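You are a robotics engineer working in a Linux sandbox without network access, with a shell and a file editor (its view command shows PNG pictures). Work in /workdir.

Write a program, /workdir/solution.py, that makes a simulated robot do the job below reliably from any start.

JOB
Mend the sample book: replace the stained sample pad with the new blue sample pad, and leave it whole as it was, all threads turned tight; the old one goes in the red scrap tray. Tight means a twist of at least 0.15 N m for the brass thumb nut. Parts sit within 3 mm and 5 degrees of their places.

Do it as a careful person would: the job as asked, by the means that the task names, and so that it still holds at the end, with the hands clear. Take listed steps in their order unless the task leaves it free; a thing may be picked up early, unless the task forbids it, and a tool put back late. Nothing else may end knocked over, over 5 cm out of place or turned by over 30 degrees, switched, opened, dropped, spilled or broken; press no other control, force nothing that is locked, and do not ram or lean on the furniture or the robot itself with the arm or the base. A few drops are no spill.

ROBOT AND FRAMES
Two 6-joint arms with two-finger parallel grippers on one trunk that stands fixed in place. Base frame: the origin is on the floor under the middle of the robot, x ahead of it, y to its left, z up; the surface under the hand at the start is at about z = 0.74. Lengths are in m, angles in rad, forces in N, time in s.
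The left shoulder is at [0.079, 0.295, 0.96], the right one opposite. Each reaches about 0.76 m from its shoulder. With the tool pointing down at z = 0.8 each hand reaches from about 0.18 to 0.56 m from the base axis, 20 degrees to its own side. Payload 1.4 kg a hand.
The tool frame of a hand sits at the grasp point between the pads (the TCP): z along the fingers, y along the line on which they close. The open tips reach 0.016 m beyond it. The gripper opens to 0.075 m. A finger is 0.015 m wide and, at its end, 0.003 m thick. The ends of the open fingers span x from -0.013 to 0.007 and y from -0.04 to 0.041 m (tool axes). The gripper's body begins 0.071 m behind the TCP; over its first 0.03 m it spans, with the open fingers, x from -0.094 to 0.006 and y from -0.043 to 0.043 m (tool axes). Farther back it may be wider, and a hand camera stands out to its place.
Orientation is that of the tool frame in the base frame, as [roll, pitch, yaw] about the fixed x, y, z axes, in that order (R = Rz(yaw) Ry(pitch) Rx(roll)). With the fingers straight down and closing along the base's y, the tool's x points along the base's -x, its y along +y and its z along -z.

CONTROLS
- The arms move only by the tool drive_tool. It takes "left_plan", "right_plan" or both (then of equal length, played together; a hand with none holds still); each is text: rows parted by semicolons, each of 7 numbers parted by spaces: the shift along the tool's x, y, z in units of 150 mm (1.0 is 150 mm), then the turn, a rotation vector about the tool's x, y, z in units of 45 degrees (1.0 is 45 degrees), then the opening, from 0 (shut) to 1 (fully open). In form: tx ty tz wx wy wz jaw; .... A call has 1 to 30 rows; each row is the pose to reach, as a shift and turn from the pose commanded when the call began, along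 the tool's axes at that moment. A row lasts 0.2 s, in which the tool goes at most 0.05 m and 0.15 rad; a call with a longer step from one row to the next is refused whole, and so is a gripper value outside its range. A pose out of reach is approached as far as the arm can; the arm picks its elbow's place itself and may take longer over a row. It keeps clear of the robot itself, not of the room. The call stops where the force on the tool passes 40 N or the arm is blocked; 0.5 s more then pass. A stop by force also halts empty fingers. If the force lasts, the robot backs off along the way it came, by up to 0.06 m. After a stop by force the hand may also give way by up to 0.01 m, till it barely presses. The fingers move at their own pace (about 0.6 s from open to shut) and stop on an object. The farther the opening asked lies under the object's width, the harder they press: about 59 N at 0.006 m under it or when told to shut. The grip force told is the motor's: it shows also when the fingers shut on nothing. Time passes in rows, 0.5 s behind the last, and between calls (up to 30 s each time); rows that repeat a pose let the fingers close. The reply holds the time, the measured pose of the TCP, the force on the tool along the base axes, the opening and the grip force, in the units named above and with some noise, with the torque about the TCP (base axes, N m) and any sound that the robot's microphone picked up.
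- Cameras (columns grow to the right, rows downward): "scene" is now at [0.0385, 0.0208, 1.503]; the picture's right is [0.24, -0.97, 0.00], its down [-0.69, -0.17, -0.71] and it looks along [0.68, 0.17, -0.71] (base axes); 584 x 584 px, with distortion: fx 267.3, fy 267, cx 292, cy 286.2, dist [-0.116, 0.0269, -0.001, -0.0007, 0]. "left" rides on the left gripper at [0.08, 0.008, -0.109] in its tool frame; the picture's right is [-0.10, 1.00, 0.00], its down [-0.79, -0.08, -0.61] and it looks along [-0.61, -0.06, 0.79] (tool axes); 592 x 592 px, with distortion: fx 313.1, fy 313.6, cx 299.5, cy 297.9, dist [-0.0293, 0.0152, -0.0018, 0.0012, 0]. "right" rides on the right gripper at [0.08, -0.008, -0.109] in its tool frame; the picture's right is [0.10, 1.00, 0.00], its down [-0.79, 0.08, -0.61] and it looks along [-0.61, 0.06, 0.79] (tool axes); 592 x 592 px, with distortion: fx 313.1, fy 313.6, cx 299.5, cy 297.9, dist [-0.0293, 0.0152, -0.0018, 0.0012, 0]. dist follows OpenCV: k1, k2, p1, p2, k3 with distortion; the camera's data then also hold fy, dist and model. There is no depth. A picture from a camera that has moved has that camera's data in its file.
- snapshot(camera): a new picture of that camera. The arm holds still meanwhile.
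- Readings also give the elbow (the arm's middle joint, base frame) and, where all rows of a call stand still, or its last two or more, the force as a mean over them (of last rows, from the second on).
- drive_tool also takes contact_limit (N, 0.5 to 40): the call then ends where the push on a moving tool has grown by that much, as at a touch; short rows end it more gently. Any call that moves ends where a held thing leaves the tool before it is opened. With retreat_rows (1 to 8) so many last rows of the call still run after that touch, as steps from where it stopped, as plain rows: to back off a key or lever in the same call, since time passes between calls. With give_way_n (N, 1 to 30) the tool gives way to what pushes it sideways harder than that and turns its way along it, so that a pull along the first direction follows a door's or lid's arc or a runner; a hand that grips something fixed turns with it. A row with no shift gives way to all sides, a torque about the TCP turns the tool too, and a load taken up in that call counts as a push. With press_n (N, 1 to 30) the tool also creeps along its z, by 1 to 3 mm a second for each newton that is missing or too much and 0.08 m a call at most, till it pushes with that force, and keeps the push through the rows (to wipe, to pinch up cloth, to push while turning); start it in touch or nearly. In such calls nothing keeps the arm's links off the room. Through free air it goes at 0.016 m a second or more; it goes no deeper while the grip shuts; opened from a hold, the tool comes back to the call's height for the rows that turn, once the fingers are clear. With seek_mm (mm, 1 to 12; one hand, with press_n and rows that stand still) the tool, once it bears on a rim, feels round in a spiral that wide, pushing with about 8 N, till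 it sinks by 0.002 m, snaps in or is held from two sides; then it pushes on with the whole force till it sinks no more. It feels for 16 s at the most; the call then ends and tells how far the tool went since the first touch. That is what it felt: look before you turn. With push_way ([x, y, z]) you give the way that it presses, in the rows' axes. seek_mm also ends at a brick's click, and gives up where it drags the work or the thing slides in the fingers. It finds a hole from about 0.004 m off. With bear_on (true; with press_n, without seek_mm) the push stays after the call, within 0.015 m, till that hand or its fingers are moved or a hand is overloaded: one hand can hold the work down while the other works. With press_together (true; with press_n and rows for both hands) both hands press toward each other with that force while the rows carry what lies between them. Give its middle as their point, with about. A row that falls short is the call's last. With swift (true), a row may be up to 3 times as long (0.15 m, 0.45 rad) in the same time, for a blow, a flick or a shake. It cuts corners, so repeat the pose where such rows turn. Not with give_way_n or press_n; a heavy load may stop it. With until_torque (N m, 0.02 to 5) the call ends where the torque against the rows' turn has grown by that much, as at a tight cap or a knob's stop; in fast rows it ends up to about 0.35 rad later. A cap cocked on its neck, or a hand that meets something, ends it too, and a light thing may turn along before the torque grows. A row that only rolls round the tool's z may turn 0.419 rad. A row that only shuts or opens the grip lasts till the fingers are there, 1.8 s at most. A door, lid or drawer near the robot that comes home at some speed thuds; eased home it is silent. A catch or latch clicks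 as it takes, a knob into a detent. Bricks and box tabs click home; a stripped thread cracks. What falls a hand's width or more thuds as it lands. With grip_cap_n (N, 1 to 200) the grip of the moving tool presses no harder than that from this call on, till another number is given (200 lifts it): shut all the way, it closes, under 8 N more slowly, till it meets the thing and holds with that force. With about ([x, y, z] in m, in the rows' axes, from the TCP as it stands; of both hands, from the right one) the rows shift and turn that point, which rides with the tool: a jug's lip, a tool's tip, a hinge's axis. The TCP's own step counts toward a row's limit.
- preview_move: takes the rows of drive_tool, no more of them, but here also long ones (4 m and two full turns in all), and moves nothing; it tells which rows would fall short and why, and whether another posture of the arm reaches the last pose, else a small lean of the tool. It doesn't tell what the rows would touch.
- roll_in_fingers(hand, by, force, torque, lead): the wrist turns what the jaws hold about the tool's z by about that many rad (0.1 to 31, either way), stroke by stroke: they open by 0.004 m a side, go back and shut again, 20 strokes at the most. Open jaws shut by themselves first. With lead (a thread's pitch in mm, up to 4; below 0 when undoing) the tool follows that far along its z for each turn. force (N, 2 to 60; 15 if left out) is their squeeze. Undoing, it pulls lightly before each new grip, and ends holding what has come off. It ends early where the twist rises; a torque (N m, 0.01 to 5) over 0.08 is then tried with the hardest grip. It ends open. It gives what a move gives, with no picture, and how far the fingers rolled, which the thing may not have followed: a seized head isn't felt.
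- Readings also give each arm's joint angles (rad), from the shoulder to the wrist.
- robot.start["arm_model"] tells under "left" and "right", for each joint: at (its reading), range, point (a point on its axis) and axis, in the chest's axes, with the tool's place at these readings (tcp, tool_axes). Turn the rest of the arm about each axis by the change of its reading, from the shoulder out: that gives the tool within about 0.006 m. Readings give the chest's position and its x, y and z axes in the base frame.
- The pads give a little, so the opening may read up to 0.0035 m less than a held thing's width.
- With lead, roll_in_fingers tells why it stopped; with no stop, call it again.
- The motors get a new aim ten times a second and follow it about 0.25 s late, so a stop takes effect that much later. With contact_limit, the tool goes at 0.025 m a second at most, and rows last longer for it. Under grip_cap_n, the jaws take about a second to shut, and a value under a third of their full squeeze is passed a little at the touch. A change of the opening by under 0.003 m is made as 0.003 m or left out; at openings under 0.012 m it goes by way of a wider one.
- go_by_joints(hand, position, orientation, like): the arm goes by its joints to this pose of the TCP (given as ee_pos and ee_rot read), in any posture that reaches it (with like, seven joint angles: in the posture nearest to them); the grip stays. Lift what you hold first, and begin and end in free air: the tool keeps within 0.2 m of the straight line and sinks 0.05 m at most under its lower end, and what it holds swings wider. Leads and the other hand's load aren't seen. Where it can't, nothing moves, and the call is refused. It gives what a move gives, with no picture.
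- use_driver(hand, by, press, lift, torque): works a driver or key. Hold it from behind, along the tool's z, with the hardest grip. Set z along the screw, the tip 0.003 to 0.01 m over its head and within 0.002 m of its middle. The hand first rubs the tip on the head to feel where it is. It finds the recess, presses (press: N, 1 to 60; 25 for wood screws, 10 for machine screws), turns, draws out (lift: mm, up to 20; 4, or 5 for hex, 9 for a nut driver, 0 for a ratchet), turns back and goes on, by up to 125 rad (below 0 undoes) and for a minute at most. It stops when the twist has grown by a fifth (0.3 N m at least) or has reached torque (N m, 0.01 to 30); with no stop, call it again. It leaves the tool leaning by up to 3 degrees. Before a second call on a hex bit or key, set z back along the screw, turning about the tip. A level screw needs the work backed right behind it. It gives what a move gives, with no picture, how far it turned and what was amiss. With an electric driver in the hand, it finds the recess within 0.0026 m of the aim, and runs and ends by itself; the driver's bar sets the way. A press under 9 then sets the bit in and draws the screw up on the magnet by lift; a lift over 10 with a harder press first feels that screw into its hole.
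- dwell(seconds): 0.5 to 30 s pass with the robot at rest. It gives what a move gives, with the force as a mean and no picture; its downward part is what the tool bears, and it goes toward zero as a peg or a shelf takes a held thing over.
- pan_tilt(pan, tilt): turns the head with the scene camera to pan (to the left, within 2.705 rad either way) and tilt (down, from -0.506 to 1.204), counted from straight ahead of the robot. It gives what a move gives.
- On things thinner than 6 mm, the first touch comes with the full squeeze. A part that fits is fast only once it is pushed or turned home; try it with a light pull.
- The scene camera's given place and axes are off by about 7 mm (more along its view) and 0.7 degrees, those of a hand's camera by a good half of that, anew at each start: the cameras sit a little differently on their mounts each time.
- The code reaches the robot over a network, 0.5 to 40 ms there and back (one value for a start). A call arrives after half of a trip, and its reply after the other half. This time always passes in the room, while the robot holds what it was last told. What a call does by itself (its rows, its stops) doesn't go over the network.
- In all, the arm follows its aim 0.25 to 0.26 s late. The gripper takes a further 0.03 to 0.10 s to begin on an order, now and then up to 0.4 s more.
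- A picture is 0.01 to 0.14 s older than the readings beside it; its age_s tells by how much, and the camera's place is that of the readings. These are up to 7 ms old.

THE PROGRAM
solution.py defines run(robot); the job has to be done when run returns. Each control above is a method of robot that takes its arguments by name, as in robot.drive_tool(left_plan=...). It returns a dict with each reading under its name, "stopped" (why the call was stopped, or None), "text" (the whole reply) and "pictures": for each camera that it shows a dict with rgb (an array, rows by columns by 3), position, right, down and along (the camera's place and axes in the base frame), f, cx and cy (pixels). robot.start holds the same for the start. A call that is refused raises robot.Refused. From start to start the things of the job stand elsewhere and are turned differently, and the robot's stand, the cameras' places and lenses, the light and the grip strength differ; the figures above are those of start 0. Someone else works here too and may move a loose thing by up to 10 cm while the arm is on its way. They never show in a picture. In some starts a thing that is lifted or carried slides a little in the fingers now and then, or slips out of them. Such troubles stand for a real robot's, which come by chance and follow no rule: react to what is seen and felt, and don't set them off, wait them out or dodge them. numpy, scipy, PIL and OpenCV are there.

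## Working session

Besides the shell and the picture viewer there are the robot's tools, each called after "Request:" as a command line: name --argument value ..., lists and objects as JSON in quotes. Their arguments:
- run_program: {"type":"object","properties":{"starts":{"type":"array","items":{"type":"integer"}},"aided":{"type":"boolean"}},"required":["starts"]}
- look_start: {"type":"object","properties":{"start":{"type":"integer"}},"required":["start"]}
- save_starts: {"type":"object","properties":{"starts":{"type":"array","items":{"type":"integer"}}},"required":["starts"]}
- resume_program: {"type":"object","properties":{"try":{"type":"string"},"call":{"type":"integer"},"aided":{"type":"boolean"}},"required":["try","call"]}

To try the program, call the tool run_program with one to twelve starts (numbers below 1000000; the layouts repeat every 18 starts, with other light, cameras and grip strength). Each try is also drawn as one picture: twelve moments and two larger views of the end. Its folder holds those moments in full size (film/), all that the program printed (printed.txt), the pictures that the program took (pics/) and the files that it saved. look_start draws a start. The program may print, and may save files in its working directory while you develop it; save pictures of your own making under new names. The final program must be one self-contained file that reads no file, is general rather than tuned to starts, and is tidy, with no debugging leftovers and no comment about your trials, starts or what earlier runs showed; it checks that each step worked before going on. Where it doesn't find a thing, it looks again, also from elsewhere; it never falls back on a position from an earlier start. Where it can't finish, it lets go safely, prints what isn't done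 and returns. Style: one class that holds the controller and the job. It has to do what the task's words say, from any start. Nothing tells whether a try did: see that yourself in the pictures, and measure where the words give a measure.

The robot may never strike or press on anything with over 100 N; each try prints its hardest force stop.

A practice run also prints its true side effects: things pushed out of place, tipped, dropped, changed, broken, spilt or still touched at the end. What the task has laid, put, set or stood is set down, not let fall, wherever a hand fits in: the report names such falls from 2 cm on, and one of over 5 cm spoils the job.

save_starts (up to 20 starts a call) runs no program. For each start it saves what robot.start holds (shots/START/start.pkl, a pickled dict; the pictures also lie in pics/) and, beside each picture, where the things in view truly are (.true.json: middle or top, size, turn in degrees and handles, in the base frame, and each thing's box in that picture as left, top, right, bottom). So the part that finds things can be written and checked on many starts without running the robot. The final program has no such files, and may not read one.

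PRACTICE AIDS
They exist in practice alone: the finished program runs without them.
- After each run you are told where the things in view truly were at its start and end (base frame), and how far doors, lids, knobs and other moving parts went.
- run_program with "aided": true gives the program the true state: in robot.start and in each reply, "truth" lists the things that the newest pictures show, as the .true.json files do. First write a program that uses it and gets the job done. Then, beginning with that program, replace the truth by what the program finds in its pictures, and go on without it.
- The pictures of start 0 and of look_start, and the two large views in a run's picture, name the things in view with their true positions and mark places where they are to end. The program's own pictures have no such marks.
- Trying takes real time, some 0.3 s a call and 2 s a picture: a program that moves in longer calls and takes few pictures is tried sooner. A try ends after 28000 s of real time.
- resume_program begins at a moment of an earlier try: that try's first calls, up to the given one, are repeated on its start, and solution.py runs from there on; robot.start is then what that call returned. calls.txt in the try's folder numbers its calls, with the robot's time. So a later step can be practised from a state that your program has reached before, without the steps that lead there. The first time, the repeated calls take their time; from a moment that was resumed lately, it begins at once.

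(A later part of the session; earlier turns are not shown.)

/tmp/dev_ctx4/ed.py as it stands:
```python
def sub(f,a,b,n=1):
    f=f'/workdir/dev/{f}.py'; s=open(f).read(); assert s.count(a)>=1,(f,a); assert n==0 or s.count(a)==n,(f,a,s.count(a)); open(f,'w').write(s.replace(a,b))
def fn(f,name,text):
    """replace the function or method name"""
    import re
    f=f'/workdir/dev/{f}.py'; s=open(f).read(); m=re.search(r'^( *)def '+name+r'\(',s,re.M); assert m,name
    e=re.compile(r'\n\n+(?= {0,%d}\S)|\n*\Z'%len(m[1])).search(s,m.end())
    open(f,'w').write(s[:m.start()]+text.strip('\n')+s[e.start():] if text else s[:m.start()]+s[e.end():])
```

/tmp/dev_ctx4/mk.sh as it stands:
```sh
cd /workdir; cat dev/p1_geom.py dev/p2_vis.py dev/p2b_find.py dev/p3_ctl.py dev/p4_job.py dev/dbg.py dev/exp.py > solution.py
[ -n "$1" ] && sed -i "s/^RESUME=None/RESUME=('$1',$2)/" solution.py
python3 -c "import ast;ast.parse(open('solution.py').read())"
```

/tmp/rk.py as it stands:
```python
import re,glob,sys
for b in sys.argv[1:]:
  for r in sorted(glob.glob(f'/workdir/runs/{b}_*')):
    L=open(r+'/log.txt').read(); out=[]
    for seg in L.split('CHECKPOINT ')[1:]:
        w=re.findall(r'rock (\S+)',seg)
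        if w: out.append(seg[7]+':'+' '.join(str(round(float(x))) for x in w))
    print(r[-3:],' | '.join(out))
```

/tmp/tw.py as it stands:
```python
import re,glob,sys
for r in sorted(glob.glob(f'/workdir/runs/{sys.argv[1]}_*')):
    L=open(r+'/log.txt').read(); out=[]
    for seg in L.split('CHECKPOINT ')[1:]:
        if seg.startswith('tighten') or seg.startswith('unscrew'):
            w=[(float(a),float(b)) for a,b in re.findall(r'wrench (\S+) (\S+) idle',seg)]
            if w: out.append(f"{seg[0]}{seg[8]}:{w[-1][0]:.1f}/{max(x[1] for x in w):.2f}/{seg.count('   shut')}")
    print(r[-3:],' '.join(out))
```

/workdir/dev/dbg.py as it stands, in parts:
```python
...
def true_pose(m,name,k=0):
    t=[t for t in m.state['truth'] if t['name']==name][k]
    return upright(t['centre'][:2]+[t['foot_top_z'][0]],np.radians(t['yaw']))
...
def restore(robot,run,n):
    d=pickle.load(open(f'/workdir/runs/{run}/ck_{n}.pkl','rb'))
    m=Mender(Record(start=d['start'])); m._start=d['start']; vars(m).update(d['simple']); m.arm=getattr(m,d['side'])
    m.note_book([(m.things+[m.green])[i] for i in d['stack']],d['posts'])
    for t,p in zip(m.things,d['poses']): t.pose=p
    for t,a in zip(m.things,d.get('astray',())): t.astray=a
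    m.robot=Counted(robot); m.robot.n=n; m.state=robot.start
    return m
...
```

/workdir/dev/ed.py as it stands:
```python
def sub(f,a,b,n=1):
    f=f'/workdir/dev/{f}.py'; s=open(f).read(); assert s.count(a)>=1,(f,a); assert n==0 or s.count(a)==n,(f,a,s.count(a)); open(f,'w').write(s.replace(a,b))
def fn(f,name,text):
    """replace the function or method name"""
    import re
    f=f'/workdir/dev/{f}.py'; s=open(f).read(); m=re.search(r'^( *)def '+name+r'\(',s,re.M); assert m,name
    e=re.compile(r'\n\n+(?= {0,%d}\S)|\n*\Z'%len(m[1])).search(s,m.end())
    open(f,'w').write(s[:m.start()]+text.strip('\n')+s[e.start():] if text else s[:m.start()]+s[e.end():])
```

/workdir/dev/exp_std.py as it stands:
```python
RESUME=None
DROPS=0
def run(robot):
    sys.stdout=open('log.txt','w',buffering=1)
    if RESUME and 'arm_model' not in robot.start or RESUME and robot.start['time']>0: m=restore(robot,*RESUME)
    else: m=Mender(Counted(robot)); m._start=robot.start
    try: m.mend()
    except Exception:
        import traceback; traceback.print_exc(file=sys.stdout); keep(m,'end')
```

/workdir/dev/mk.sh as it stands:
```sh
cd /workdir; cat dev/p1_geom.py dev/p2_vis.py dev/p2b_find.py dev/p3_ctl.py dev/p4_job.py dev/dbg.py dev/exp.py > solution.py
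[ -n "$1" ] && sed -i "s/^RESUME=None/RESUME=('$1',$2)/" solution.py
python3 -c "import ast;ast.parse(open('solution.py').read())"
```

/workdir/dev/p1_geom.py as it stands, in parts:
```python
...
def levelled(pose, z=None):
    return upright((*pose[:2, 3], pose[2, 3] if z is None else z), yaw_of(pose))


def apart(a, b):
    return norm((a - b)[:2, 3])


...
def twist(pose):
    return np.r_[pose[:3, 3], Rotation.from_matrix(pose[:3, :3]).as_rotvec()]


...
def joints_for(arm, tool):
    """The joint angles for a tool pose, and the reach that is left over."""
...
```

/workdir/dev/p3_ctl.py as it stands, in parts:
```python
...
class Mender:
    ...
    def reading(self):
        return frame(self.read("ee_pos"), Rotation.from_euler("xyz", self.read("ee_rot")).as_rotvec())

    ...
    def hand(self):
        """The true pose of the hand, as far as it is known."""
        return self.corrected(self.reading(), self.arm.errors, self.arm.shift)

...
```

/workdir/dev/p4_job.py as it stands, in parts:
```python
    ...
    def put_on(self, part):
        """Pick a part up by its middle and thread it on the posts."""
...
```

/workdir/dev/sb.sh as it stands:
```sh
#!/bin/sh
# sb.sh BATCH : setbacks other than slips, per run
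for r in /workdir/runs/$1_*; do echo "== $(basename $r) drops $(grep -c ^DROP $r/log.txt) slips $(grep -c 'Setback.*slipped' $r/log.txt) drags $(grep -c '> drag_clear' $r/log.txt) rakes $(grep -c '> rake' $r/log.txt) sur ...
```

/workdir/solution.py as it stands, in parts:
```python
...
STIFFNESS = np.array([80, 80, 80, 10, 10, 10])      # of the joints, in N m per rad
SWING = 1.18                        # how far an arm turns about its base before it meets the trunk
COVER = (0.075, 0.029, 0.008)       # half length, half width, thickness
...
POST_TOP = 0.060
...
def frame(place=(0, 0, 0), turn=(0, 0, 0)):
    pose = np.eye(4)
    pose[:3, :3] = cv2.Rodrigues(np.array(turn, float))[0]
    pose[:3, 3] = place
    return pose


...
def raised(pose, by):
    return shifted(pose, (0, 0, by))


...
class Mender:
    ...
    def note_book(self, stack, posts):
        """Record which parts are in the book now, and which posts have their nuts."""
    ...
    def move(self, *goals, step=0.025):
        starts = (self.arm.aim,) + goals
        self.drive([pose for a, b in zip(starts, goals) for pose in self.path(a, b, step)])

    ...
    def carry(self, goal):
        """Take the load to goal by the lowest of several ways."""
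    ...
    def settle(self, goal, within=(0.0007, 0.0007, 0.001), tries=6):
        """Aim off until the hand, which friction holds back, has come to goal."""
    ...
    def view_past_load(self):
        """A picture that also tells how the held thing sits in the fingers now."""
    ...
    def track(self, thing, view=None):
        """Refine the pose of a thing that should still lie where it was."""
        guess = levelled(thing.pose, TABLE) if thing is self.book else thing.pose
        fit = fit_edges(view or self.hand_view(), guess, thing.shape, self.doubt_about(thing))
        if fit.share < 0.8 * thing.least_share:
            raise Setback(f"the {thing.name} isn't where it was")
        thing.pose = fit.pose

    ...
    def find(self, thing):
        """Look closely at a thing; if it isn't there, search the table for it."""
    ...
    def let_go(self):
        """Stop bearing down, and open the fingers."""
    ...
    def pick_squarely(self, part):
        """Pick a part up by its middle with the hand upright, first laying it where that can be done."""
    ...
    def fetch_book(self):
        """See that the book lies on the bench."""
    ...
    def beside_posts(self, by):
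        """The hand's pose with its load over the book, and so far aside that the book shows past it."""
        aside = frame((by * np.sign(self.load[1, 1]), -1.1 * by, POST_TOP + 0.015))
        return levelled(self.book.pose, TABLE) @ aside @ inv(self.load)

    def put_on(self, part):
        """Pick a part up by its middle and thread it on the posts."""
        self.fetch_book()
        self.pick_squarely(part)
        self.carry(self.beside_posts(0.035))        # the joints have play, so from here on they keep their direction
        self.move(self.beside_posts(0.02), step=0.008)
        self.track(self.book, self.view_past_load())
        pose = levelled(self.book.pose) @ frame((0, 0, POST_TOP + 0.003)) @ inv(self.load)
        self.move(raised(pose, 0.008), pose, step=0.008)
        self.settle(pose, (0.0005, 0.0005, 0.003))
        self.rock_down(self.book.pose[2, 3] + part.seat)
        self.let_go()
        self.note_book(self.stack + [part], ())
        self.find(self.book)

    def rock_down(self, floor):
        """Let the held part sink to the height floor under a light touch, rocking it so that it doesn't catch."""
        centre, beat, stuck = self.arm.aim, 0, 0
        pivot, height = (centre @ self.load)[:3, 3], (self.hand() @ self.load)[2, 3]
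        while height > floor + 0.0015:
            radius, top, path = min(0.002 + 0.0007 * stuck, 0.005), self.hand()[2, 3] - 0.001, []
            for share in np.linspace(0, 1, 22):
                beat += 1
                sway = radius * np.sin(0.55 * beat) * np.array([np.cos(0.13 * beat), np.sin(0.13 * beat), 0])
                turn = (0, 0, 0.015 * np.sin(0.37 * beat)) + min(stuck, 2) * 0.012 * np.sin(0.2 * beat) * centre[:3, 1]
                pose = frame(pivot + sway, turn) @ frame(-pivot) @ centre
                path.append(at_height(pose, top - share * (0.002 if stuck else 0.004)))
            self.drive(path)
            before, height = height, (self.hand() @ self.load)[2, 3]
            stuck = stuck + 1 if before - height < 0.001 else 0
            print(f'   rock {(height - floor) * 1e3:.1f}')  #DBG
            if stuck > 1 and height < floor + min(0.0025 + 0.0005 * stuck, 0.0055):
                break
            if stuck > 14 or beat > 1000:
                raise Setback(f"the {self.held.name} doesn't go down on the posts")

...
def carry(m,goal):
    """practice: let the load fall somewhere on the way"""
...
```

Request:
run_program --starts '[108,109,112,114,116,210]' --aided true

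```text
start 108: the program ran to its end; ended at 1674 s after 1137 calls; force stops 0; side effects: none; picture: runs/035_start108/film.png
truly, at the start (base frame, m): sample book middle [0.473, 0.164, 0.77], turned -143.0 degrees; red sample pad middle [0.473, 0.164, 0.754], turned -143.0 degrees; green sample pad middle [0.473, 0.164, 0.766], turned -143.0 degrees; blue sample pad middle [0.631, 0.443, 0.752], turned 113.0 degrees; front cover middle [0.473, 0.164, 0.788], turned -143.0 degrees; brass thumb nut middle [0.522, 0.182, 0.799], turned -143.0 degrees; brass thumb nut middle [0.443, 0.121, 0.799], turned -143.0 degrees; stained sample pad middle [0.473, 0.164, 0.778], turned -143.0 degrees; scrap tray top [0.559, -0.139, 0.744], turned -87.0 degrees; spare pad board middle [0.559, 0.379, 0.746], turned -76.0 degrees; red scrap tray middle [0.559, -0.139, 0.755], turned -87.0 degrees
truly, at the end (base frame, m): sample book middle [0.471, 0.164, 0.77], turned -141.0 degrees; red sample pad middle [0.472, 0.164, 0.754], turned -142.0 degrees; green sample pad middle [0.472, 0.165, 0.766], turned -142.0 degrees; blue sample pad middle [0.471, 0.164, 0.778], turned -141.0 degrees; front cover middle [0.472, 0.164, 0.788], turned -142.0 degrees; brass thumb nut middle [0.52, 0.183, 0.799], turned 17.0 degrees; brass thumb nut middle [0.442, 0.12, 0.799], turned 145.0 degrees; stained sample pad middle [0.561, -0.142, 0.75], turned -87.0 degrees; scrap tray top [0.559, -0.139, 0.744], turned -87.0 degrees; spare pad board middle [0.556, 0.377, 0.746], turned -75.0 degrees; red scrap tray middle [0.559, -0.139, 0.755], turned -87.0 degrees

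start 109: the program ran to its end; ended at 1603 s after 1141 calls; force stops 0; side effects: none; picture: runs/035_start109/film.png
truly, at the start (base frame, m): sample book middle [0.544, 0.117, 0.77], turned -137.0 degrees; red sample pad middle [0.544, 0.117, 0.754], turned -137.0 degrees; green sample pad middle [0.544, 0.117, 0.766], turned -137.0 degrees; blue sample pad middle [0.603, 0.294, 0.758], turned -55.0 degrees; front cover middle [0.544, 0.117, 0.788], turned -137.0 degrees; brass thumb nut middle [0.591, 0.14, 0.799], turned -137.0 degrees; brass thumb nut middle [0.519, 0.071, 0.799], turned -137.0 degrees; stained sample pad middle [0.544, 0.117, 0.778], turned -137.0 degrees; scrap tray top [0.565, -0.107, 0.744], turned -81.0 degrees; red scrap tray middle [0.565, -0.107, 0.755], turned -81.0 degrees; spare pad board middle [0.597, 0.342, 0.746], turned -107.0 degrees
truly, at the end (base frame, m): sample book middle [0.543, 0.115, 0.77], turned -137.0 degrees; red sample pad middle [0.543, 0.116, 0.754], turned -137.0 degrees; green sample pad middle [0.543, 0.116, 0.766], turned -137.0 degrees; blue sample pad middle [0.543, 0.115, 0.778], turned -137.0 degrees; front cover middle [0.543, 0.116, 0.788], turned -137.0 degrees; brass thumb nut middle [0.591, 0.138, 0.799], turned 27.0 degrees; brass thumb nut middle [0.518, 0.069, 0.799], turned -37.0 degrees; stained sample pad middle [0.541, -0.128, 0.75], turned -81.0 degrees; scrap tray top [0.565, -0.107, 0.744], turned -81.0 degrees; spare pad board middle [0.597, 0.342, 0.746], turned -107.0 degrees; red scrap tray middle [0.565, -0.107, 0.755], turned -81.0 degrees

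start 112: the program ran to its end; ended at 1726 s after 1207 calls; force stops 0; side effects: none; picture: runs/035_start112/film.png
truly, at the start (base frame, m): sample book middle [0.552, 0.236, 0.77], turned -146.0 degrees; red sample pad middle [0.552, 0.236, 0.754], turned -146.0 degrees; green sample pad middle [0.552, 0.236, 0.766], turned -146.0 degrees; blue sample pad middle [0.673, 0.596, 0.758], turned 151.0 degrees; front cover middle [0.552, 0.236, 0.788], turned -146.0 degrees; brass thumb nut middle [0.602, 0.251, 0.799], turned -146.0 degrees; brass thumb nut middle [0.52, 0.194, 0.799], turned -146.0 degrees; stained sample pad middle [0.552, 0.236, 0.778], turned -146.0 degrees; scrap tray top [0.631, 0.003, 0.744], turned -81.0 degrees; red scrap tray middle [0.631, 0.003, 0.755], turned -81.0 degrees
truly, at the end (base frame, m): sample book middle [0.55, 0.234, 0.77], turned -146.0 degrees; red sample pad middle [0.551, 0.234, 0.754], turned -146.0 degrees; green sample pad middle [0.551, 0.233, 0.766], turned -146.0 degrees; blue sample pad middle [0.551, 0.233, 0.778], turned -146.0 degrees; front cover middle [0.551, 0.234, 0.788], turned -146.0 degrees; brass thumb nut middle [0.601, 0.248, 0.799], turned 8.0 degrees; brass thumb nut middle [0.518, 0.192, 0.799], turned -46.0 degrees; stained sample pad middle [0.64, -0.026, 0.75], turned -126.0 degrees; scrap tray top [0.63, 0.004, 0.744], turned -81.0 degrees; spare pad board middle [0.634, 0.51, 0.746], turned -92.0 degrees

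start 114: the program ran to its end; ended at 1807 s after 1144 calls; force stops 0; side effects: none; picture: runs/035_start114/film.png
truly, at the start (base frame, m): sample book middle [0.528, 0.142, 0.77], turned -105.0 degrees; red sample pad middle [0.528, 0.142, 0.754], turned -105.0 degrees; green sample pad middle [0.528, 0.142, 0.766], turned -105.0 degrees; blue sample pad middle [0.645, 0.435, 0.758], turned -6.0 degrees; front cover middle [0.528, 0.142, 0.788], turned -105.0 degrees; brass thumb nut middle [0.557, 0.185, 0.799], turned -105.0 degrees; brass thumb nut middle [0.53, 0.089, 0.799], turned -105.0 degrees; stained sample pad middle [0.528, 0.142, 0.778], turned -105.0 degrees; scrap tray top [0.638, -0.092, 0.744], turned -93.0 degrees; spare pad board middle [0.597, 0.353, 0.746], turned -105.0 degrees; red scrap tray middle [0.638, -0.092, 0.755], turned -93.0 degrees
truly, at the end (base frame, m): sample book middle [0.523, 0.14, 0.77], turned -106.0 degrees; red sample pad middle [0.523, 0.141, 0.754], turned -106.0 degrees; green sample pad middle [0.523, 0.141, 0.766], turned -106.0 degrees; blue sample pad middle [0.524, 0.141, 0.778], turned -106.0 degrees; front cover middle [0.523, 0.141, 0.788], turned -106.0 degrees; brass thumb nut middle [0.552, 0.184, 0.799], turned 53.0 degrees; brass thumb nut middle [0.525, 0.088, 0.799], turned -2.0 degrees; stained sample pad middle [0.638, -0.12, 0.75], turned -138.0 degrees; scrap tray top [0.638, -0.092, 0.744], turned -93.0 degrees; spare pad board middle [0.598, 0.353, 0.746], turned -105.0 degrees

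start 116: the program ran to its end; ended at 1587 s after 1098 calls; force stops 0; side effects: none; picture: runs/035_start116/film.png
truly, at the start (base frame, m): sample book middle [0.512, 0.101, 0.77], turned -96.0 degrees; red sample pad middle [0.512, 0.101, 0.754], turned -96.0 degrees; green sample pad middle [0.512, 0.101, 0.766], turned -96.0 degrees; blue sample pad middle [0.657, 0.252, 0.758], turned -91.0 degrees; front cover middle [0.512, 0.101, 0.788], turned -96.0 degrees; brass thumb nut middle [0.533, 0.149, 0.799], turned -96.0 degrees; brass thumb nut middle [0.522, 0.05, 0.799], turned -96.0 degrees; stained sample pad middle [0.512, 0.101, 0.778], turned -96.0 degrees; scrap tray top [0.591, -0.194, 0.744], turned -62.0 degrees; red scrap tray middle [0.591, -0.194, 0.755], turned -62.0 degrees
truly, at the end (base frame, m): sample book middle [0.509, 0.1, 0.77], turned -96.0 degrees; red sample pad middle [0.509, 0.1, 0.754], turned -96.0 degrees; green sample pad middle [0.509, 0.1, 0.766], turned -96.0 degrees; blue sample pad middle [0.509, 0.1, 0.778], turned -96.0 degrees; front cover middle [0.509, 0.1, 0.788], turned -96.0 degrees; brass thumb nut middle [0.53, 0.148, 0.799], turned 11.0 degrees; brass thumb nut middle [0.52, 0.049, 0.799], turned 7.0 degrees; stained sample pad middle [0.569, -0.211, 0.75], turned -62.0 degrees; scrap tray top [0.591, -0.194, 0.744], turned -62.0 degrees; red scrap tray middle [0.591, -0.194, 0.755], turned -62.0 degrees; spare pad board middle [0.642, 0.236, 0.746], turned -90.0 degrees

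start 210: the program ran to its end; ended at 1780 s after 1248 calls; force stops 0; side effects: none; picture: runs/035_start210/film.png
truly, at the start (base frame, m): sample book middle [0.505, 0.163, 0.77], turned -74.0 degrees; red sample pad middle [0.505, 0.163, 0.754], turned -74.0 degrees; green sample pad middle [0.505, 0.163, 0.766], turned -74.0 degrees; blue sample pad middle [0.599, 0.358, 0.758], turned -93.0 degrees; front cover middle [0.505, 0.163, 0.788], turned -74.0 degrees; brass thumb nut middle [0.506, 0.216, 0.799], turned -74.0 degrees; brass thumb nut middle [0.535, 0.12, 0.799], turned -74.0 degrees; stained sample pad middle [0.505, 0.163, 0.778], turned -74.0 degrees; scrap tray top [0.556, -0.128, 0.744], turned -93.0 degrees; spare pad board middle [0.547, 0.38, 0.746], turned -82.0 degrees; red scrap tray middle [0.556, -0.128, 0.755], turned -93.0 degrees
truly, at the end (base frame, m): sample book middle [0.503, 0.159, 0.77], turned -74.0 degrees; red sample pad middle [0.503, 0.159, 0.754], turned -74.0 degrees; green sample pad middle [0.503, 0.159, 0.766], turned -74.0 degrees; blue sample pad middle [0.503, 0.159, 0.778], turned -74.0 degrees; front cover middle [0.504, 0.159, 0.788], turned -74.0 degrees; brass thumb nut middle [0.505, 0.212, 0.799], turned 86.0 degrees; brass thumb nut middle [0.532, 0.116, 0.799], turned -39.0 degrees; stained sample pad middle [0.555, -0.132, 0.75], turned -93.0 degrees; scrap tray top [0.556, -0.128, 0.744], turned -93.0 degrees; spare pad board middle [0.547, 0.38, 0.746], turned -82.0 degrees; red scrap tray middle [0.556, -0.128, 0.755], turned -93.0 degrees
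```

```bash
cd /workdir; sh dev/sb.sh 035; python3 /tmp/rk.py 035; python3 /tmp/tw.py 035; grep -c "   peck" runs/035*/log.txt
```

```text
== 035_start108 drops 0 slips 1 drags 0 rakes 2 surveys 2 The sample book is mended.
== 035_start109 drops 0 slips 0 drags 0 rakes 0 surveys 2 The sample book is mended.
== 035_start112 drops 0 slips 0 drags 0 rakes 1 surveys 2 The sample book is mended.
== 035_start114 drops 0 slips 0 drags 0 rakes 0 surveys 2 The sample book is mended.
== 035_start116 drops 0 slips 0 drags 0 rakes 2 surveys 2 The sample book is mended.
== 035_start210 drops 0 slips 1 drags 0 rakes 1 surveys 2 The sample book is mended.
108 b:25 20 15 10 5 2 2 2 | c:15 10 6 2 0
109 b:28 22 18 15 8 1 | c:14 8 3 1
112 b:28 28 24 19 17 17 17 17 18 13 8 2 1 | c:16 10 6 1
114 b:29 29 29 29 30 31 29 29 30 29 29 29 29 29 29 30 29 29 30 29 28 30 30 29 28 23 18 18 18 18 13 8 4 2 1 | c:17 16 16 16 17 17 16 12 7 6 5 5 5 5 2 0
116 b:28 24 18 14 7 3 1 | c:16 10 6 6 6 6 4 1
210 b:26 20 17 17 13 8 2 1 | c:15 10 6 6 6 6 4 1
108 u1:-1.6/0.14/13 u0:-1.6/0.15/13 t1:38.3/0.33/3 t0:38.2/0.32/2 t1:38.4/0.32/1 t0:38.3/0.34/1
109 u1:-1.7/0.14/13 u0:-1.6/0.17/13 t1:37.8/0.33/2 t0:38.1/0.36/2 t1:38.1/0.35/1 t0:38.2/0.32/1
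112 u1:-1.7/0.17/13 u0:-1.7/0.15/13 t1:38.4/0.38/3 t0:38.3/0.37/2 t1:38.6/0.32/1 t0:38.4/0.40/1
114 u1:-1.7/0.10/13 u0:-1.6/0.17/13 t1:38.2/0.35/2 t0:38.2/0.34/2 t1:38.4/0.33/1 t0:38.3/0.33/1
116 u1:-1.6/0.14/13 u0:-1.7/0.17/13 t1:38.3/0.38/2 t0:38.6/0.37/3 t1:38.4/0.36/1 t0:38.7/0.36/1
210 u1:-1.6/0.17/13 u0:-1.7/0.15/13 t1:38.6/0.41/3 t0:38.1/0.32/2 t1:38.7/0.34/1 t0:38.3/0.41/1
runs/035_start108/log.txt:2
runs/035_start109/log.txt:2
runs/035_start112/log.txt:4
runs/035_start114/log.txt:2
runs/035_start116/log.txt:2
runs/035_start210/log.txt:3
```

```bash
cd /workdir; grep -n "calib" runs/035_start114/log.txt | cut -c1-160; awk '/CHECKPOINT put_on blue/{f=1} /CHECKPOINT start_nut 0/{f=0} f' runs/035_start114/log.txt | grep -B4 -A5 "rock" | grep -v "rock" | cut -c1-200; cat dev/fits.py
```

```text
7: > calibrate_joints book 18
14:calib 6 [ 0.02  0.09 -0.36 -3.07 -1.03  3.42] [-0.0145  0.0057  0.0024  0.0071  0.0076  0.0559] 10.40538394871264
27: > calibrate_joints book 60
34:calib 6 [-0.01 -0.48  0.32 -3.45 -0.94  3.67] [-0.0133  0.0054  0.0027  0.0005  0.001   0.0021] 7.732697041540833
233: > calibrate_joints stained pad 440
240:calib 6 [-0.   -0.25  1.29  2.15 -0.98  0.43] [0.0144 0.0033 0.0012 0.0143 0.0028 0.0046] 5.6486522059376405
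    fit180 blue share 0.86 n 34 at [326.6 -37.1 749. ] -89.8 moved [-0.2 -0.1 -0.3] [-0.   0.1 -0.1]
    fit181 blue share 0.78 n 31 at [347.1 163.1 815. ] -105.2 moved [-0.  0. -0.] [0. 0. 0.]
    fit182 blue share 0.78 n 31 at [347.1 163.1 815. ] -105.2 moved [-0.  0. -0.] [0. 0. 0.]
    fit183 book share 0.79 n 15 at [376.1 179.  739.6] -105.4 moved [-1.4 -0.2 -0.4] [-0.  -0.1  0.4]
   open t1027 [378.2 179.3 790.2] e [-2.1  0.5  1.1] -0.5 Fz 0.1 Tz -0.09 o 0.075 0.1   blue  [379, 179, 778] -105 0 | sampl [379, 178, 770] -105 0
 > find book 575
    fit184 book share 0.61 n 37 at [378.3 179.3 740.6] -104.8 moved [ 0.1 -1.8  0.6] [ 0.4  0.2 -0.8]
    fit185 book share 0.10 n 7 at [339.2  88.  740. ] 63.1 moved [4. 3. 0.] [-0.  -0.  -0.9]
    fit186 book share 0.60 n 37 at [378.3 179.3 740.5] -104.8 moved [-0.8  2.   0.9] [0.4 0.2 0.5]
--
    fit195 cover share 0.86 n 52 at [389.8 459.3 746.8] -0.1 moved [-0.1  0.1  0.1] [0.  0.2 0.1]
    fit196 cover share 0.88 n 53 at [350.4 165.7 815.2] -104.6 moved [ 0.  0. -0.] [ 0. -0. -0.]
    fit197 cover share 0.88 n 53 at [350.4 165.7 815.2] -104.6 moved [ 0.  0. -0.] [ 0. -0. -0.]
    fit198 book share 0.90 n 16 at [378.4 180.5 739.9] -105.0 moved [-1.2  0.  -0.1] [-0.  -0.  -0.1]
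   open t1142 [378.6 180.5 802. ] e [-0.4  0.9  1.1] 0.6 Fz 0.4 Tz 0.03 o 0.0749 0.0   front [380, 180, 788] -105 0 | sampl [379, 180, 770] -105 0
 > find book 619
    fit199 book share 0.74 n 62 at [378.6 181.8 740.7] -104.6 moved [-1.3 -0.1  0.7] [-0.7  0.3 -0.6]
    fit200 book share 0.74 n 62 at [378.6 181.8 740.7] -104.6 moved [-1.3 -0.2  0.8] [-0.7  0.3  0.4]
 > find book 621
"""crops round fits: fits.py dir half scale cols [raw] n n n"""
exec(open('/workdir/dev/lib.py').read())
d,half,scale,cols=sys.argv[1],int(sys.argv[2]),float(sys.argv[3]),int(sys.argv[4]); ims=[]; raw=False
for n in sys.argv[5:]:
    if n=='raw': raw=not raw; continue
    if not n.isdigit(): d=n; continue
    f=load_fit(d,n); im=draw_fit(f['view'],None if raw else f['pose'],f['shape'],None if raw else f['guess'])
    u,v=(project(f['view'],np.array([0,0,.04 if f['name']=='book' else .007]),f['pose']).clip(half,im.shape[0]//2-half)*2).astype(int)
    im=cv2.resize(im[v-2*half:v+2*half,u-2*half:u+2*half],None,fx=scale/2,fy=scale/2,interpolation=cv2.INTER_AREA if scale<2 else cv2.INTER_CUBIC)
    im=(255*(im/255)**.8).astype(np.uint8)
    cv2.putText(im,d[4:]+' '+n,(3,14),0,.5,(255,255,0)); ims.append(im)
mont(ims,cols=cols)
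```

```bash
cd /workdir; grep "CHECKPOINT put_on" runs/035_start114/log.txt
cat > dev/exp.py <<'EOF'
RESUME=None
DROPS=0
def run(robot):
    sys.stdout=open('log.txt','w',buffering=1)
    m=restore(robot,*RESUME)
    real=m.drive
    def drive(path,**o):
        real(path,**o)
        if m.held and apart(m.hand(),m.book.pose)<.06:
            rel=twist(inv(levelled(m.book.pose))@m.hand()@m.load); aim=twist(inv(levelled(m.book.pose))@m.arm.aim@m.load)
            tr=twist(inv(true_pose(m,'sample book'))@true_pose(m,'blue sample pad' if m.held is m.new else 'front cover'))
            print('R aim',(aim[:3]*1e3).round(1),'est',(rel[:3]*1e3).round(1),np.degrees(rel[3:]).round(1),'true',(tr[:3]*1e3).round(1),np.degrees(tr[5]).round(),'q',np.degrees(joints_for(m.arm,m.reading())[0]).round(1))
    m.drive=drive
    try:
        m.put_on(m.new); m.put_on(m.cover)
    except Exception:
        import traceback; traceback.print_exc(file=sys.stdout)
EOF
n=$(grep "CHECKPOINT put_on blue" runs/035_start114/log.txt | awk '{print $5}'); sh dev/mk.sh 035_start114 $n
```

```text
CHECKPOINT put_on blue pad 483 t774
CHECKPOINT put_on cover 578 t1032
```

```bash
cd /workdir; grep -n "^RESUME" solution.py; ls -d runs/036* 2>/dev/null
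```

```text
1951:RESUME=('035_start114',483)
```

Request:
resume_program --try "035_start114" --call 483 --aided true

```text
start 114: the program ran to its end; ended at 1011 s after 108 calls; force stops 0; side effects: none; picture: runs/036_start114/film.png
truly, at the start (base frame, m): sample book middle [0.528, 0.142, 0.77], turned -105.0 degrees; red sample pad middle [0.528, 0.142, 0.754], turned -105.0 degrees; green sample pad middle [0.528, 0.142, 0.766], turned -105.0 degrees; blue sample pad middle [0.645, 0.435, 0.758], turned -6.0 degrees; front cover middle [0.528, 0.142, 0.788], turned -105.0 degrees; brass thumb nut middle [0.557, 0.185, 0.799], turned -105.0 degrees; brass thumb nut middle [0.53, 0.089, 0.799], turned -105.0 degrees; stained sample pad middle [0.528, 0.142, 0.778], turned -105.0 degrees; scrap tray top [0.638, -0.092, 0.744], turned -93.0 degrees; spare pad board middle [0.597, 0.353, 0.746], turned -105.0 degrees; red scrap tray middle [0.638, -0.092, 0.755], turned -93.0 degrees
truly, at the end (base frame, m): sample book middle [0.38, 0.18, 0.77], turned -105.0 degrees; red sample pad middle [0.38, 0.18, 0.754], turned -105.0 degrees; green sample pad middle [0.38, 0.18, 0.766], turned -105.0 degrees; blue sample pad middle [0.38, 0.18, 0.778], turned -105.0 degrees; front cover middle [0.38, 0.18, 0.788], turned -105.0 degrees; brass thumb nut middle [0.378, 0.388, 0.747], turned -13.0 degrees; brass thumb nut middle [0.331, 0.353, 0.747], turned 109.0 degrees; stained sample pad middle [0.638, -0.12, 0.75], turned -138.0 degrees; scrap tray top [0.638, -0.092, 0.744], turned -93.0 degrees; spare pad board middle [0.597, 0.353, 0.746], turned -105.0 degrees; red scrap tray middle [0.638, -0.092, 0.755], turned -93.0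 degrees
```

```bash
cd /workdir; r=$(ls -d runs/036*); grep "^R\|Error\|Setback\|CHECK" $r/log.txt | sed 's/  */ /g' | cut -c1-150 | head -60
```

```text
CHECKPOINT put_on blue pad 484 t775
R aim [ 35. -38.5 75.2] est [ 36. -39.8 73.8] [-0.5 -0.4 0.4] true [ 36.6 -39.9 73. ] -0.0 q [ 35.8 22.5 114.1 46.8 90.5 -73.2]
R aim [ 20. -22. 75.2] est [ 21.9 -24. 75.2] [ 0. -0.4 0.3] true [ 21.7 -23.2 73. ] -0.0 q [ 32.7 23.8 111.7 47.3 90.7 -76.3]
R aim [ 0. -0. 63.] est [ 1.2 -0. 65.2] [ 0.2 -0.3 0.2] true [ 1. 0.3 64. ] -0.0 q [ 28.3 28.3 107.6 46.9 90.6 -80.6]
R aim [-0.7 0.1 61. ] est [ 0.3 -0.8 62.6] [-0. -0.3 0.2] true [ 0. 0. 61.] -0.0 q [ 28.2 28.6 107.9 46.6 90.6 -80.7]
R aim [-0.9 0.6 61.4] est [ 0.5 -1.1 62.6] [-0. -0.3 0.2] true [ 0. 0. 61.] -0.0 q [ 28.2 28.5 107.9 46.6 90.6 -80.7]
R aim [-1.2 1.4 61.8] est [ 0.5 -1.1 62.6] [-0. -0.3 0.2] true [ 0. 0. 61.] -0.0 q [ 28.2 28.5 107.9 46.6 90.6 -80.7]
R aim [-1.4 2.2 62.2] est [-0.8 -0.6 62.1] [-0.1 -0.3 0.2] true [-1. -0.3 60. ] -0.0 q [ 28. 28.7 107.7 46.7 90.6 -80.8]
R aim [-0.8 2.6 63. ] est [-0.1 0.5 62.4] [-0. -0.3 0.2] true [-1.2 0.7 61. ] -0.0 q [ 28.1 28.8 107.5 46.7 90.6 -80.8]
R aim [-0.7 2.2 63.5] est [ 1. 0.6 63. ] [-0. -0.3 0. ] true [-1.2 0.7 61. ] -0.0 q [ 28.3 28.8 107.4 46.8 90.6 -80.8]
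R aim [-0.7 3.1 58. ] est [-0.6 1.1 60.7] [-0.2 -0.2 0.4] true [-1.5 1.7 60. ] -0.0 q [ 28. 29.3 107.2 46.8 90.7 -80.7]
R aim [-1.2 0.7 55.7] est [-0.5 -0.3 57.7] [-0.1 -0.2 -0.2] true [-1. -0.3 56. ] -0.0 q [ 28. 29.2 108.1 45.8 90.6 -81.2]
R aim [ 0.4 3.8 52.7] est [ 0.3 0.5 51.9] [-0.2 -0.3 -0.5] true [-0.3 1. 50. ] -1.0 q [ 28.1 30.2 108.2 44.9 90.5 -81.4]
R aim [-2.1 0.9 46.9] est [-1.1 0.6 49.9] [-0.1 -0.3 0.5] true [-0.3 1. 49. ] -0.0 q [ 27.9 30.4 108.3 44.4 90.6 -80.7]
R aim [ 0.6 2.8 44.9] est [ 0.8 0.9 50.2] [-0.2 -0.2 0.4] true [-0.3 1. 49. ] -0.0 q [ 28.2 30.6 108. 44.6 90.7 -80.5]
R aim [-1.6 2.1 47.2] est [ 0.4 1.8 50.5] [ 0. 0.1 -0. ] true [-1.2 0.7 48. ] -0.0 q [ 28.3 30.5 108.1 44.5 91. -80.8]
R aim [-1.1 2.2 47.5] est [-0.3 1.5 50.4] [ 0.2 -0.8 0.2] true [-1.2 0.7 48. ] -0.0 q [ 27.7 30.1 108.6 44. 90.1 -81.1]
R aim [ 1.4 1.3 47.4] est [ 0.1 0.4 45. ] [-0. -0.4 0.6] true [ 1.2 -0.7 44. ] -0.0 q [ 28. 31. 108.8 43.3 90.5 -80.4]
R aim [-2. 3.3 40. ] est [-1.5 1.1 39.6] [-0.3 -0.1 -0.3] true [ 0. 0. 38.] -1.0 q [ 27.9 31.9 108.8 42.6 90.7 -81.5]
R aim [ 0.4 0.5 34.6] est [-0.9 -0.2 33.7] [-0.3 -0.1 -0. ] true [ 0.3 -1. 32. ] -0.0 q [ 28. 32.5 109.5 41.3 90.7 -81.1]
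R aim [-1.3 3.9 28.7] est [-1.8 0.9 33.3] [-0.2 -0.2 0.4] true [ 0. 0. 32.] -0.0 q [ 27.8 32.7 109.3 41.3 90.7 -80.8]
CHECKPOINT put_on cover 551 t911
R aim [ 35. -38.5 74.4] est [ 33.5 -40.6 73.3] [-0.3 -0.1 0.3] true [ 32.4 -40. 73. ] -0.0 q [ 34.7 22.5 113.8 47.4 90.4 -73.4]
R aim [ 20. -22. 74.4] est [ 21.3 -23.1 74.7] [ 0.2 -0.3 0.3] true [ 21.7 -23.2 75. ] -0.0 q [ 31.8 24.3 110.8 48.1 90.3 -76.4]
R aim [ 0. 0. 63.] est [ 1.1 -0.7 65.4] [ 0.2 -0.2 0.2] true [ 0. 0. 65.] -0.0 q [ 27.7 28.6 106.8 47.9 90.4 -80.5]
R aim [-0.7 0.5 60.9] est [ 0.4 -1. 62.9] [ 0.2 -0.2 0.2] true [ 0. 0. 62.] -0.0 q [ 27.6 28.8 107.2 47.3 90.4 -80.6]
R aim [-0.9 1.3 61. ] est [-0.3 -0.9 62.2] [ 0. -0.2 0.2] true [-1. -0.3 62. ] -0.0 q [ 27.5 29.1 107. 47.5 90.4 -80.7]
R aim [-0.7 1.9 61.7] est [ 0.1 -0.3 62.4] [ 0.1 -0.2 0.2] true [-1. -0.3 62. ] -0.0 q [ 27.5 29.1 106.9 47.4 90.4 -80.7]
R aim [-0.7 2.8 57.4] est [ 0.2 2.5 60.3] [ 0. -0.1 0.7] true [-0.8 2.9 60. ] 1.0 q [ 27.4 30. 106. 47.6 90.5 -80.2]
R aim [-1.2 0.3 55.3] est [ 0.7 2.4 60.2] [ 0.5 -0.3 -0. ] true [-1.7 2.6 60. ] -0.0 q [ 27.5 29.5 106.8 46.7 90.4 -80.8]
R aim [ 0.8 4.1 57.2] est [-1. 2.9 60.5] [ 0.1 0.2 -0.5] true [-3. 3.3 60. ] -0.0 q [ 27.4 29.8 106.2 47.4 90.8 -81.4]
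R aim [-3.2 -0.2 57.5] est [-2.9 3.4 60.2] [ 0.9 -0.7 0.4] true [-4.2 4.1 59. ] -0.0 q [ 26.8 29.1 107.3 46.1 90.1 -81.1]
R aim [ 2. 3.1 57.2] est [ 0.7 2.5 60.3] [0. 0.1 0.5] true [-2. 3.6 60. ] 1.0 q [ 27.7 30. 105.9 47.6 90.7 -80.2]
R aim [-2.3 1.6 57.3] est [-1.5 4.2 61.2] [ 0.7 0.9 -0.5] true [-2.3 4.6 59. ] -0.0 q [ 27.7 29.7 106.5 46.9 91.7 -81.1]
R aim [-1.3 2. 58.2] est [-0.7 1. 58.9] [-0.2 -1.7 0.3] true [-0.3 1. 56. ] -0.0 q [ 26.6 29.6 106.7 47.2 88.9 -81.5]
R aim [ 0.3 1.4 53.9] est [ 1.4 -0.1 53.8] [-0.1 -0.6 0.5] true [ 1. 0.3 53. ] 1.0 q [ 27.5 30.3 107.1 46.1 90. -80.3]
R aim [-2. 3. 48.8] est [-1. 1.1 49.6] [-0.2 -0.3 -0.2] true [-0.3 1. 49. ] -0.0 q [ 27.2 30.9 107.3 45.4 90.3 -81.3]
R aim [ 0.4 0.2 44.6] est [ 0.6 0.8 49. ] [ 0.1 -0.2 -0.3] true [-0.3 1. 49. ] -0.0 q [ 27.6 30.8 107.7 44.9 90.4 -81. ]
R aim [-1.4 4.2 46. ] est [-1.3 1.2 49.4] [-0.4 -0.2 0.2] true [-0.3 1. 49. ] -0.0 q [ 27.2 31.2 106.9 45.7 90.3 -81. ]
R aim [-0.6 -0.3 46.4] est [-0.3 -0. 45.6] [-0.1 0.7 0.1] true [ 0. 0. 44.] -0.0 q [ 27.8 31.5 107.6 44.7 91.2 -80.4]
R aim [-0.6 2.3 40.6] est [-0.4 1.6 44. ] [ 0. -0.2 -0. ] true [-0.3 1. 44. ] -0.0 q [ 27.3 31.6 107.7 44.2 90.4 -81. ]
```

```bash
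cd /workdir; cp dev/exp.py dev/exp_rock.py; cp dev/exp_std.py dev/exp.py; cat > /tmp/e1.py <<'EOF'
from ed import *
sub('p1_geom','''SWING = 1.18 ''','''PLAY = 0.0014                       # the hand's lost motion when the joints reverse
SWING = 1.18 ''')
fn('p4_job','put_on','''
    def put_on(self, part):
        """Pick a part up by its middle and thread it on the posts.

        The joints have play, so the hand keeps its direction from before the last look until it is over the posts.
        """
        self.fetch_book()
        self.pick_squarely(part)
        self.carry(self.beside_posts(0.035))
        self.move(self.beside_posts(0.02), step=0.008)
        self.track(self.book, self.view_past_load())
        pose = levelled(self.book.pose) @ frame((0, 0, POST_TOP + 0.003)) @ inv(self.load)
        self.move(raised(pose, 0.008), pose, step=0.008)
        self.settle(pose, (0.0005, 0.0005, 0.003))
        self.rock_down(self.beside_posts(PLAY / 2), self.book.pose[2, 3] + part.seat)
        self.let_go()
        self.note_book(self.stack + [part], ())
        self.find(self.book)
''')
sub('p4_job','''    def rock_down(self, floor):
        """Let the held part sink to the height floor under a light touch, rocking it so that it doesn't catch."""
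        centre, beat, stuck = self.arm.aim, 0, 0
''','''    def rock_down(self, centre, floor):
        """Let the held part sink to the height floor, rocking the hand about centre so that it doesn't catch."""
        beat, stuck = 0, 0
''')
EOF
cd dev; PYTHONPATH=. python3 /tmp/e1.py; cd ..; sh dev/mk.sh; grep -n "^DROPS\|^RESUME" solution.py
```

```text
1935:DROPS=0; _rng=np.random.default_rng(); _left={}
1955:RESUME=None
1956:DROPS=0
```

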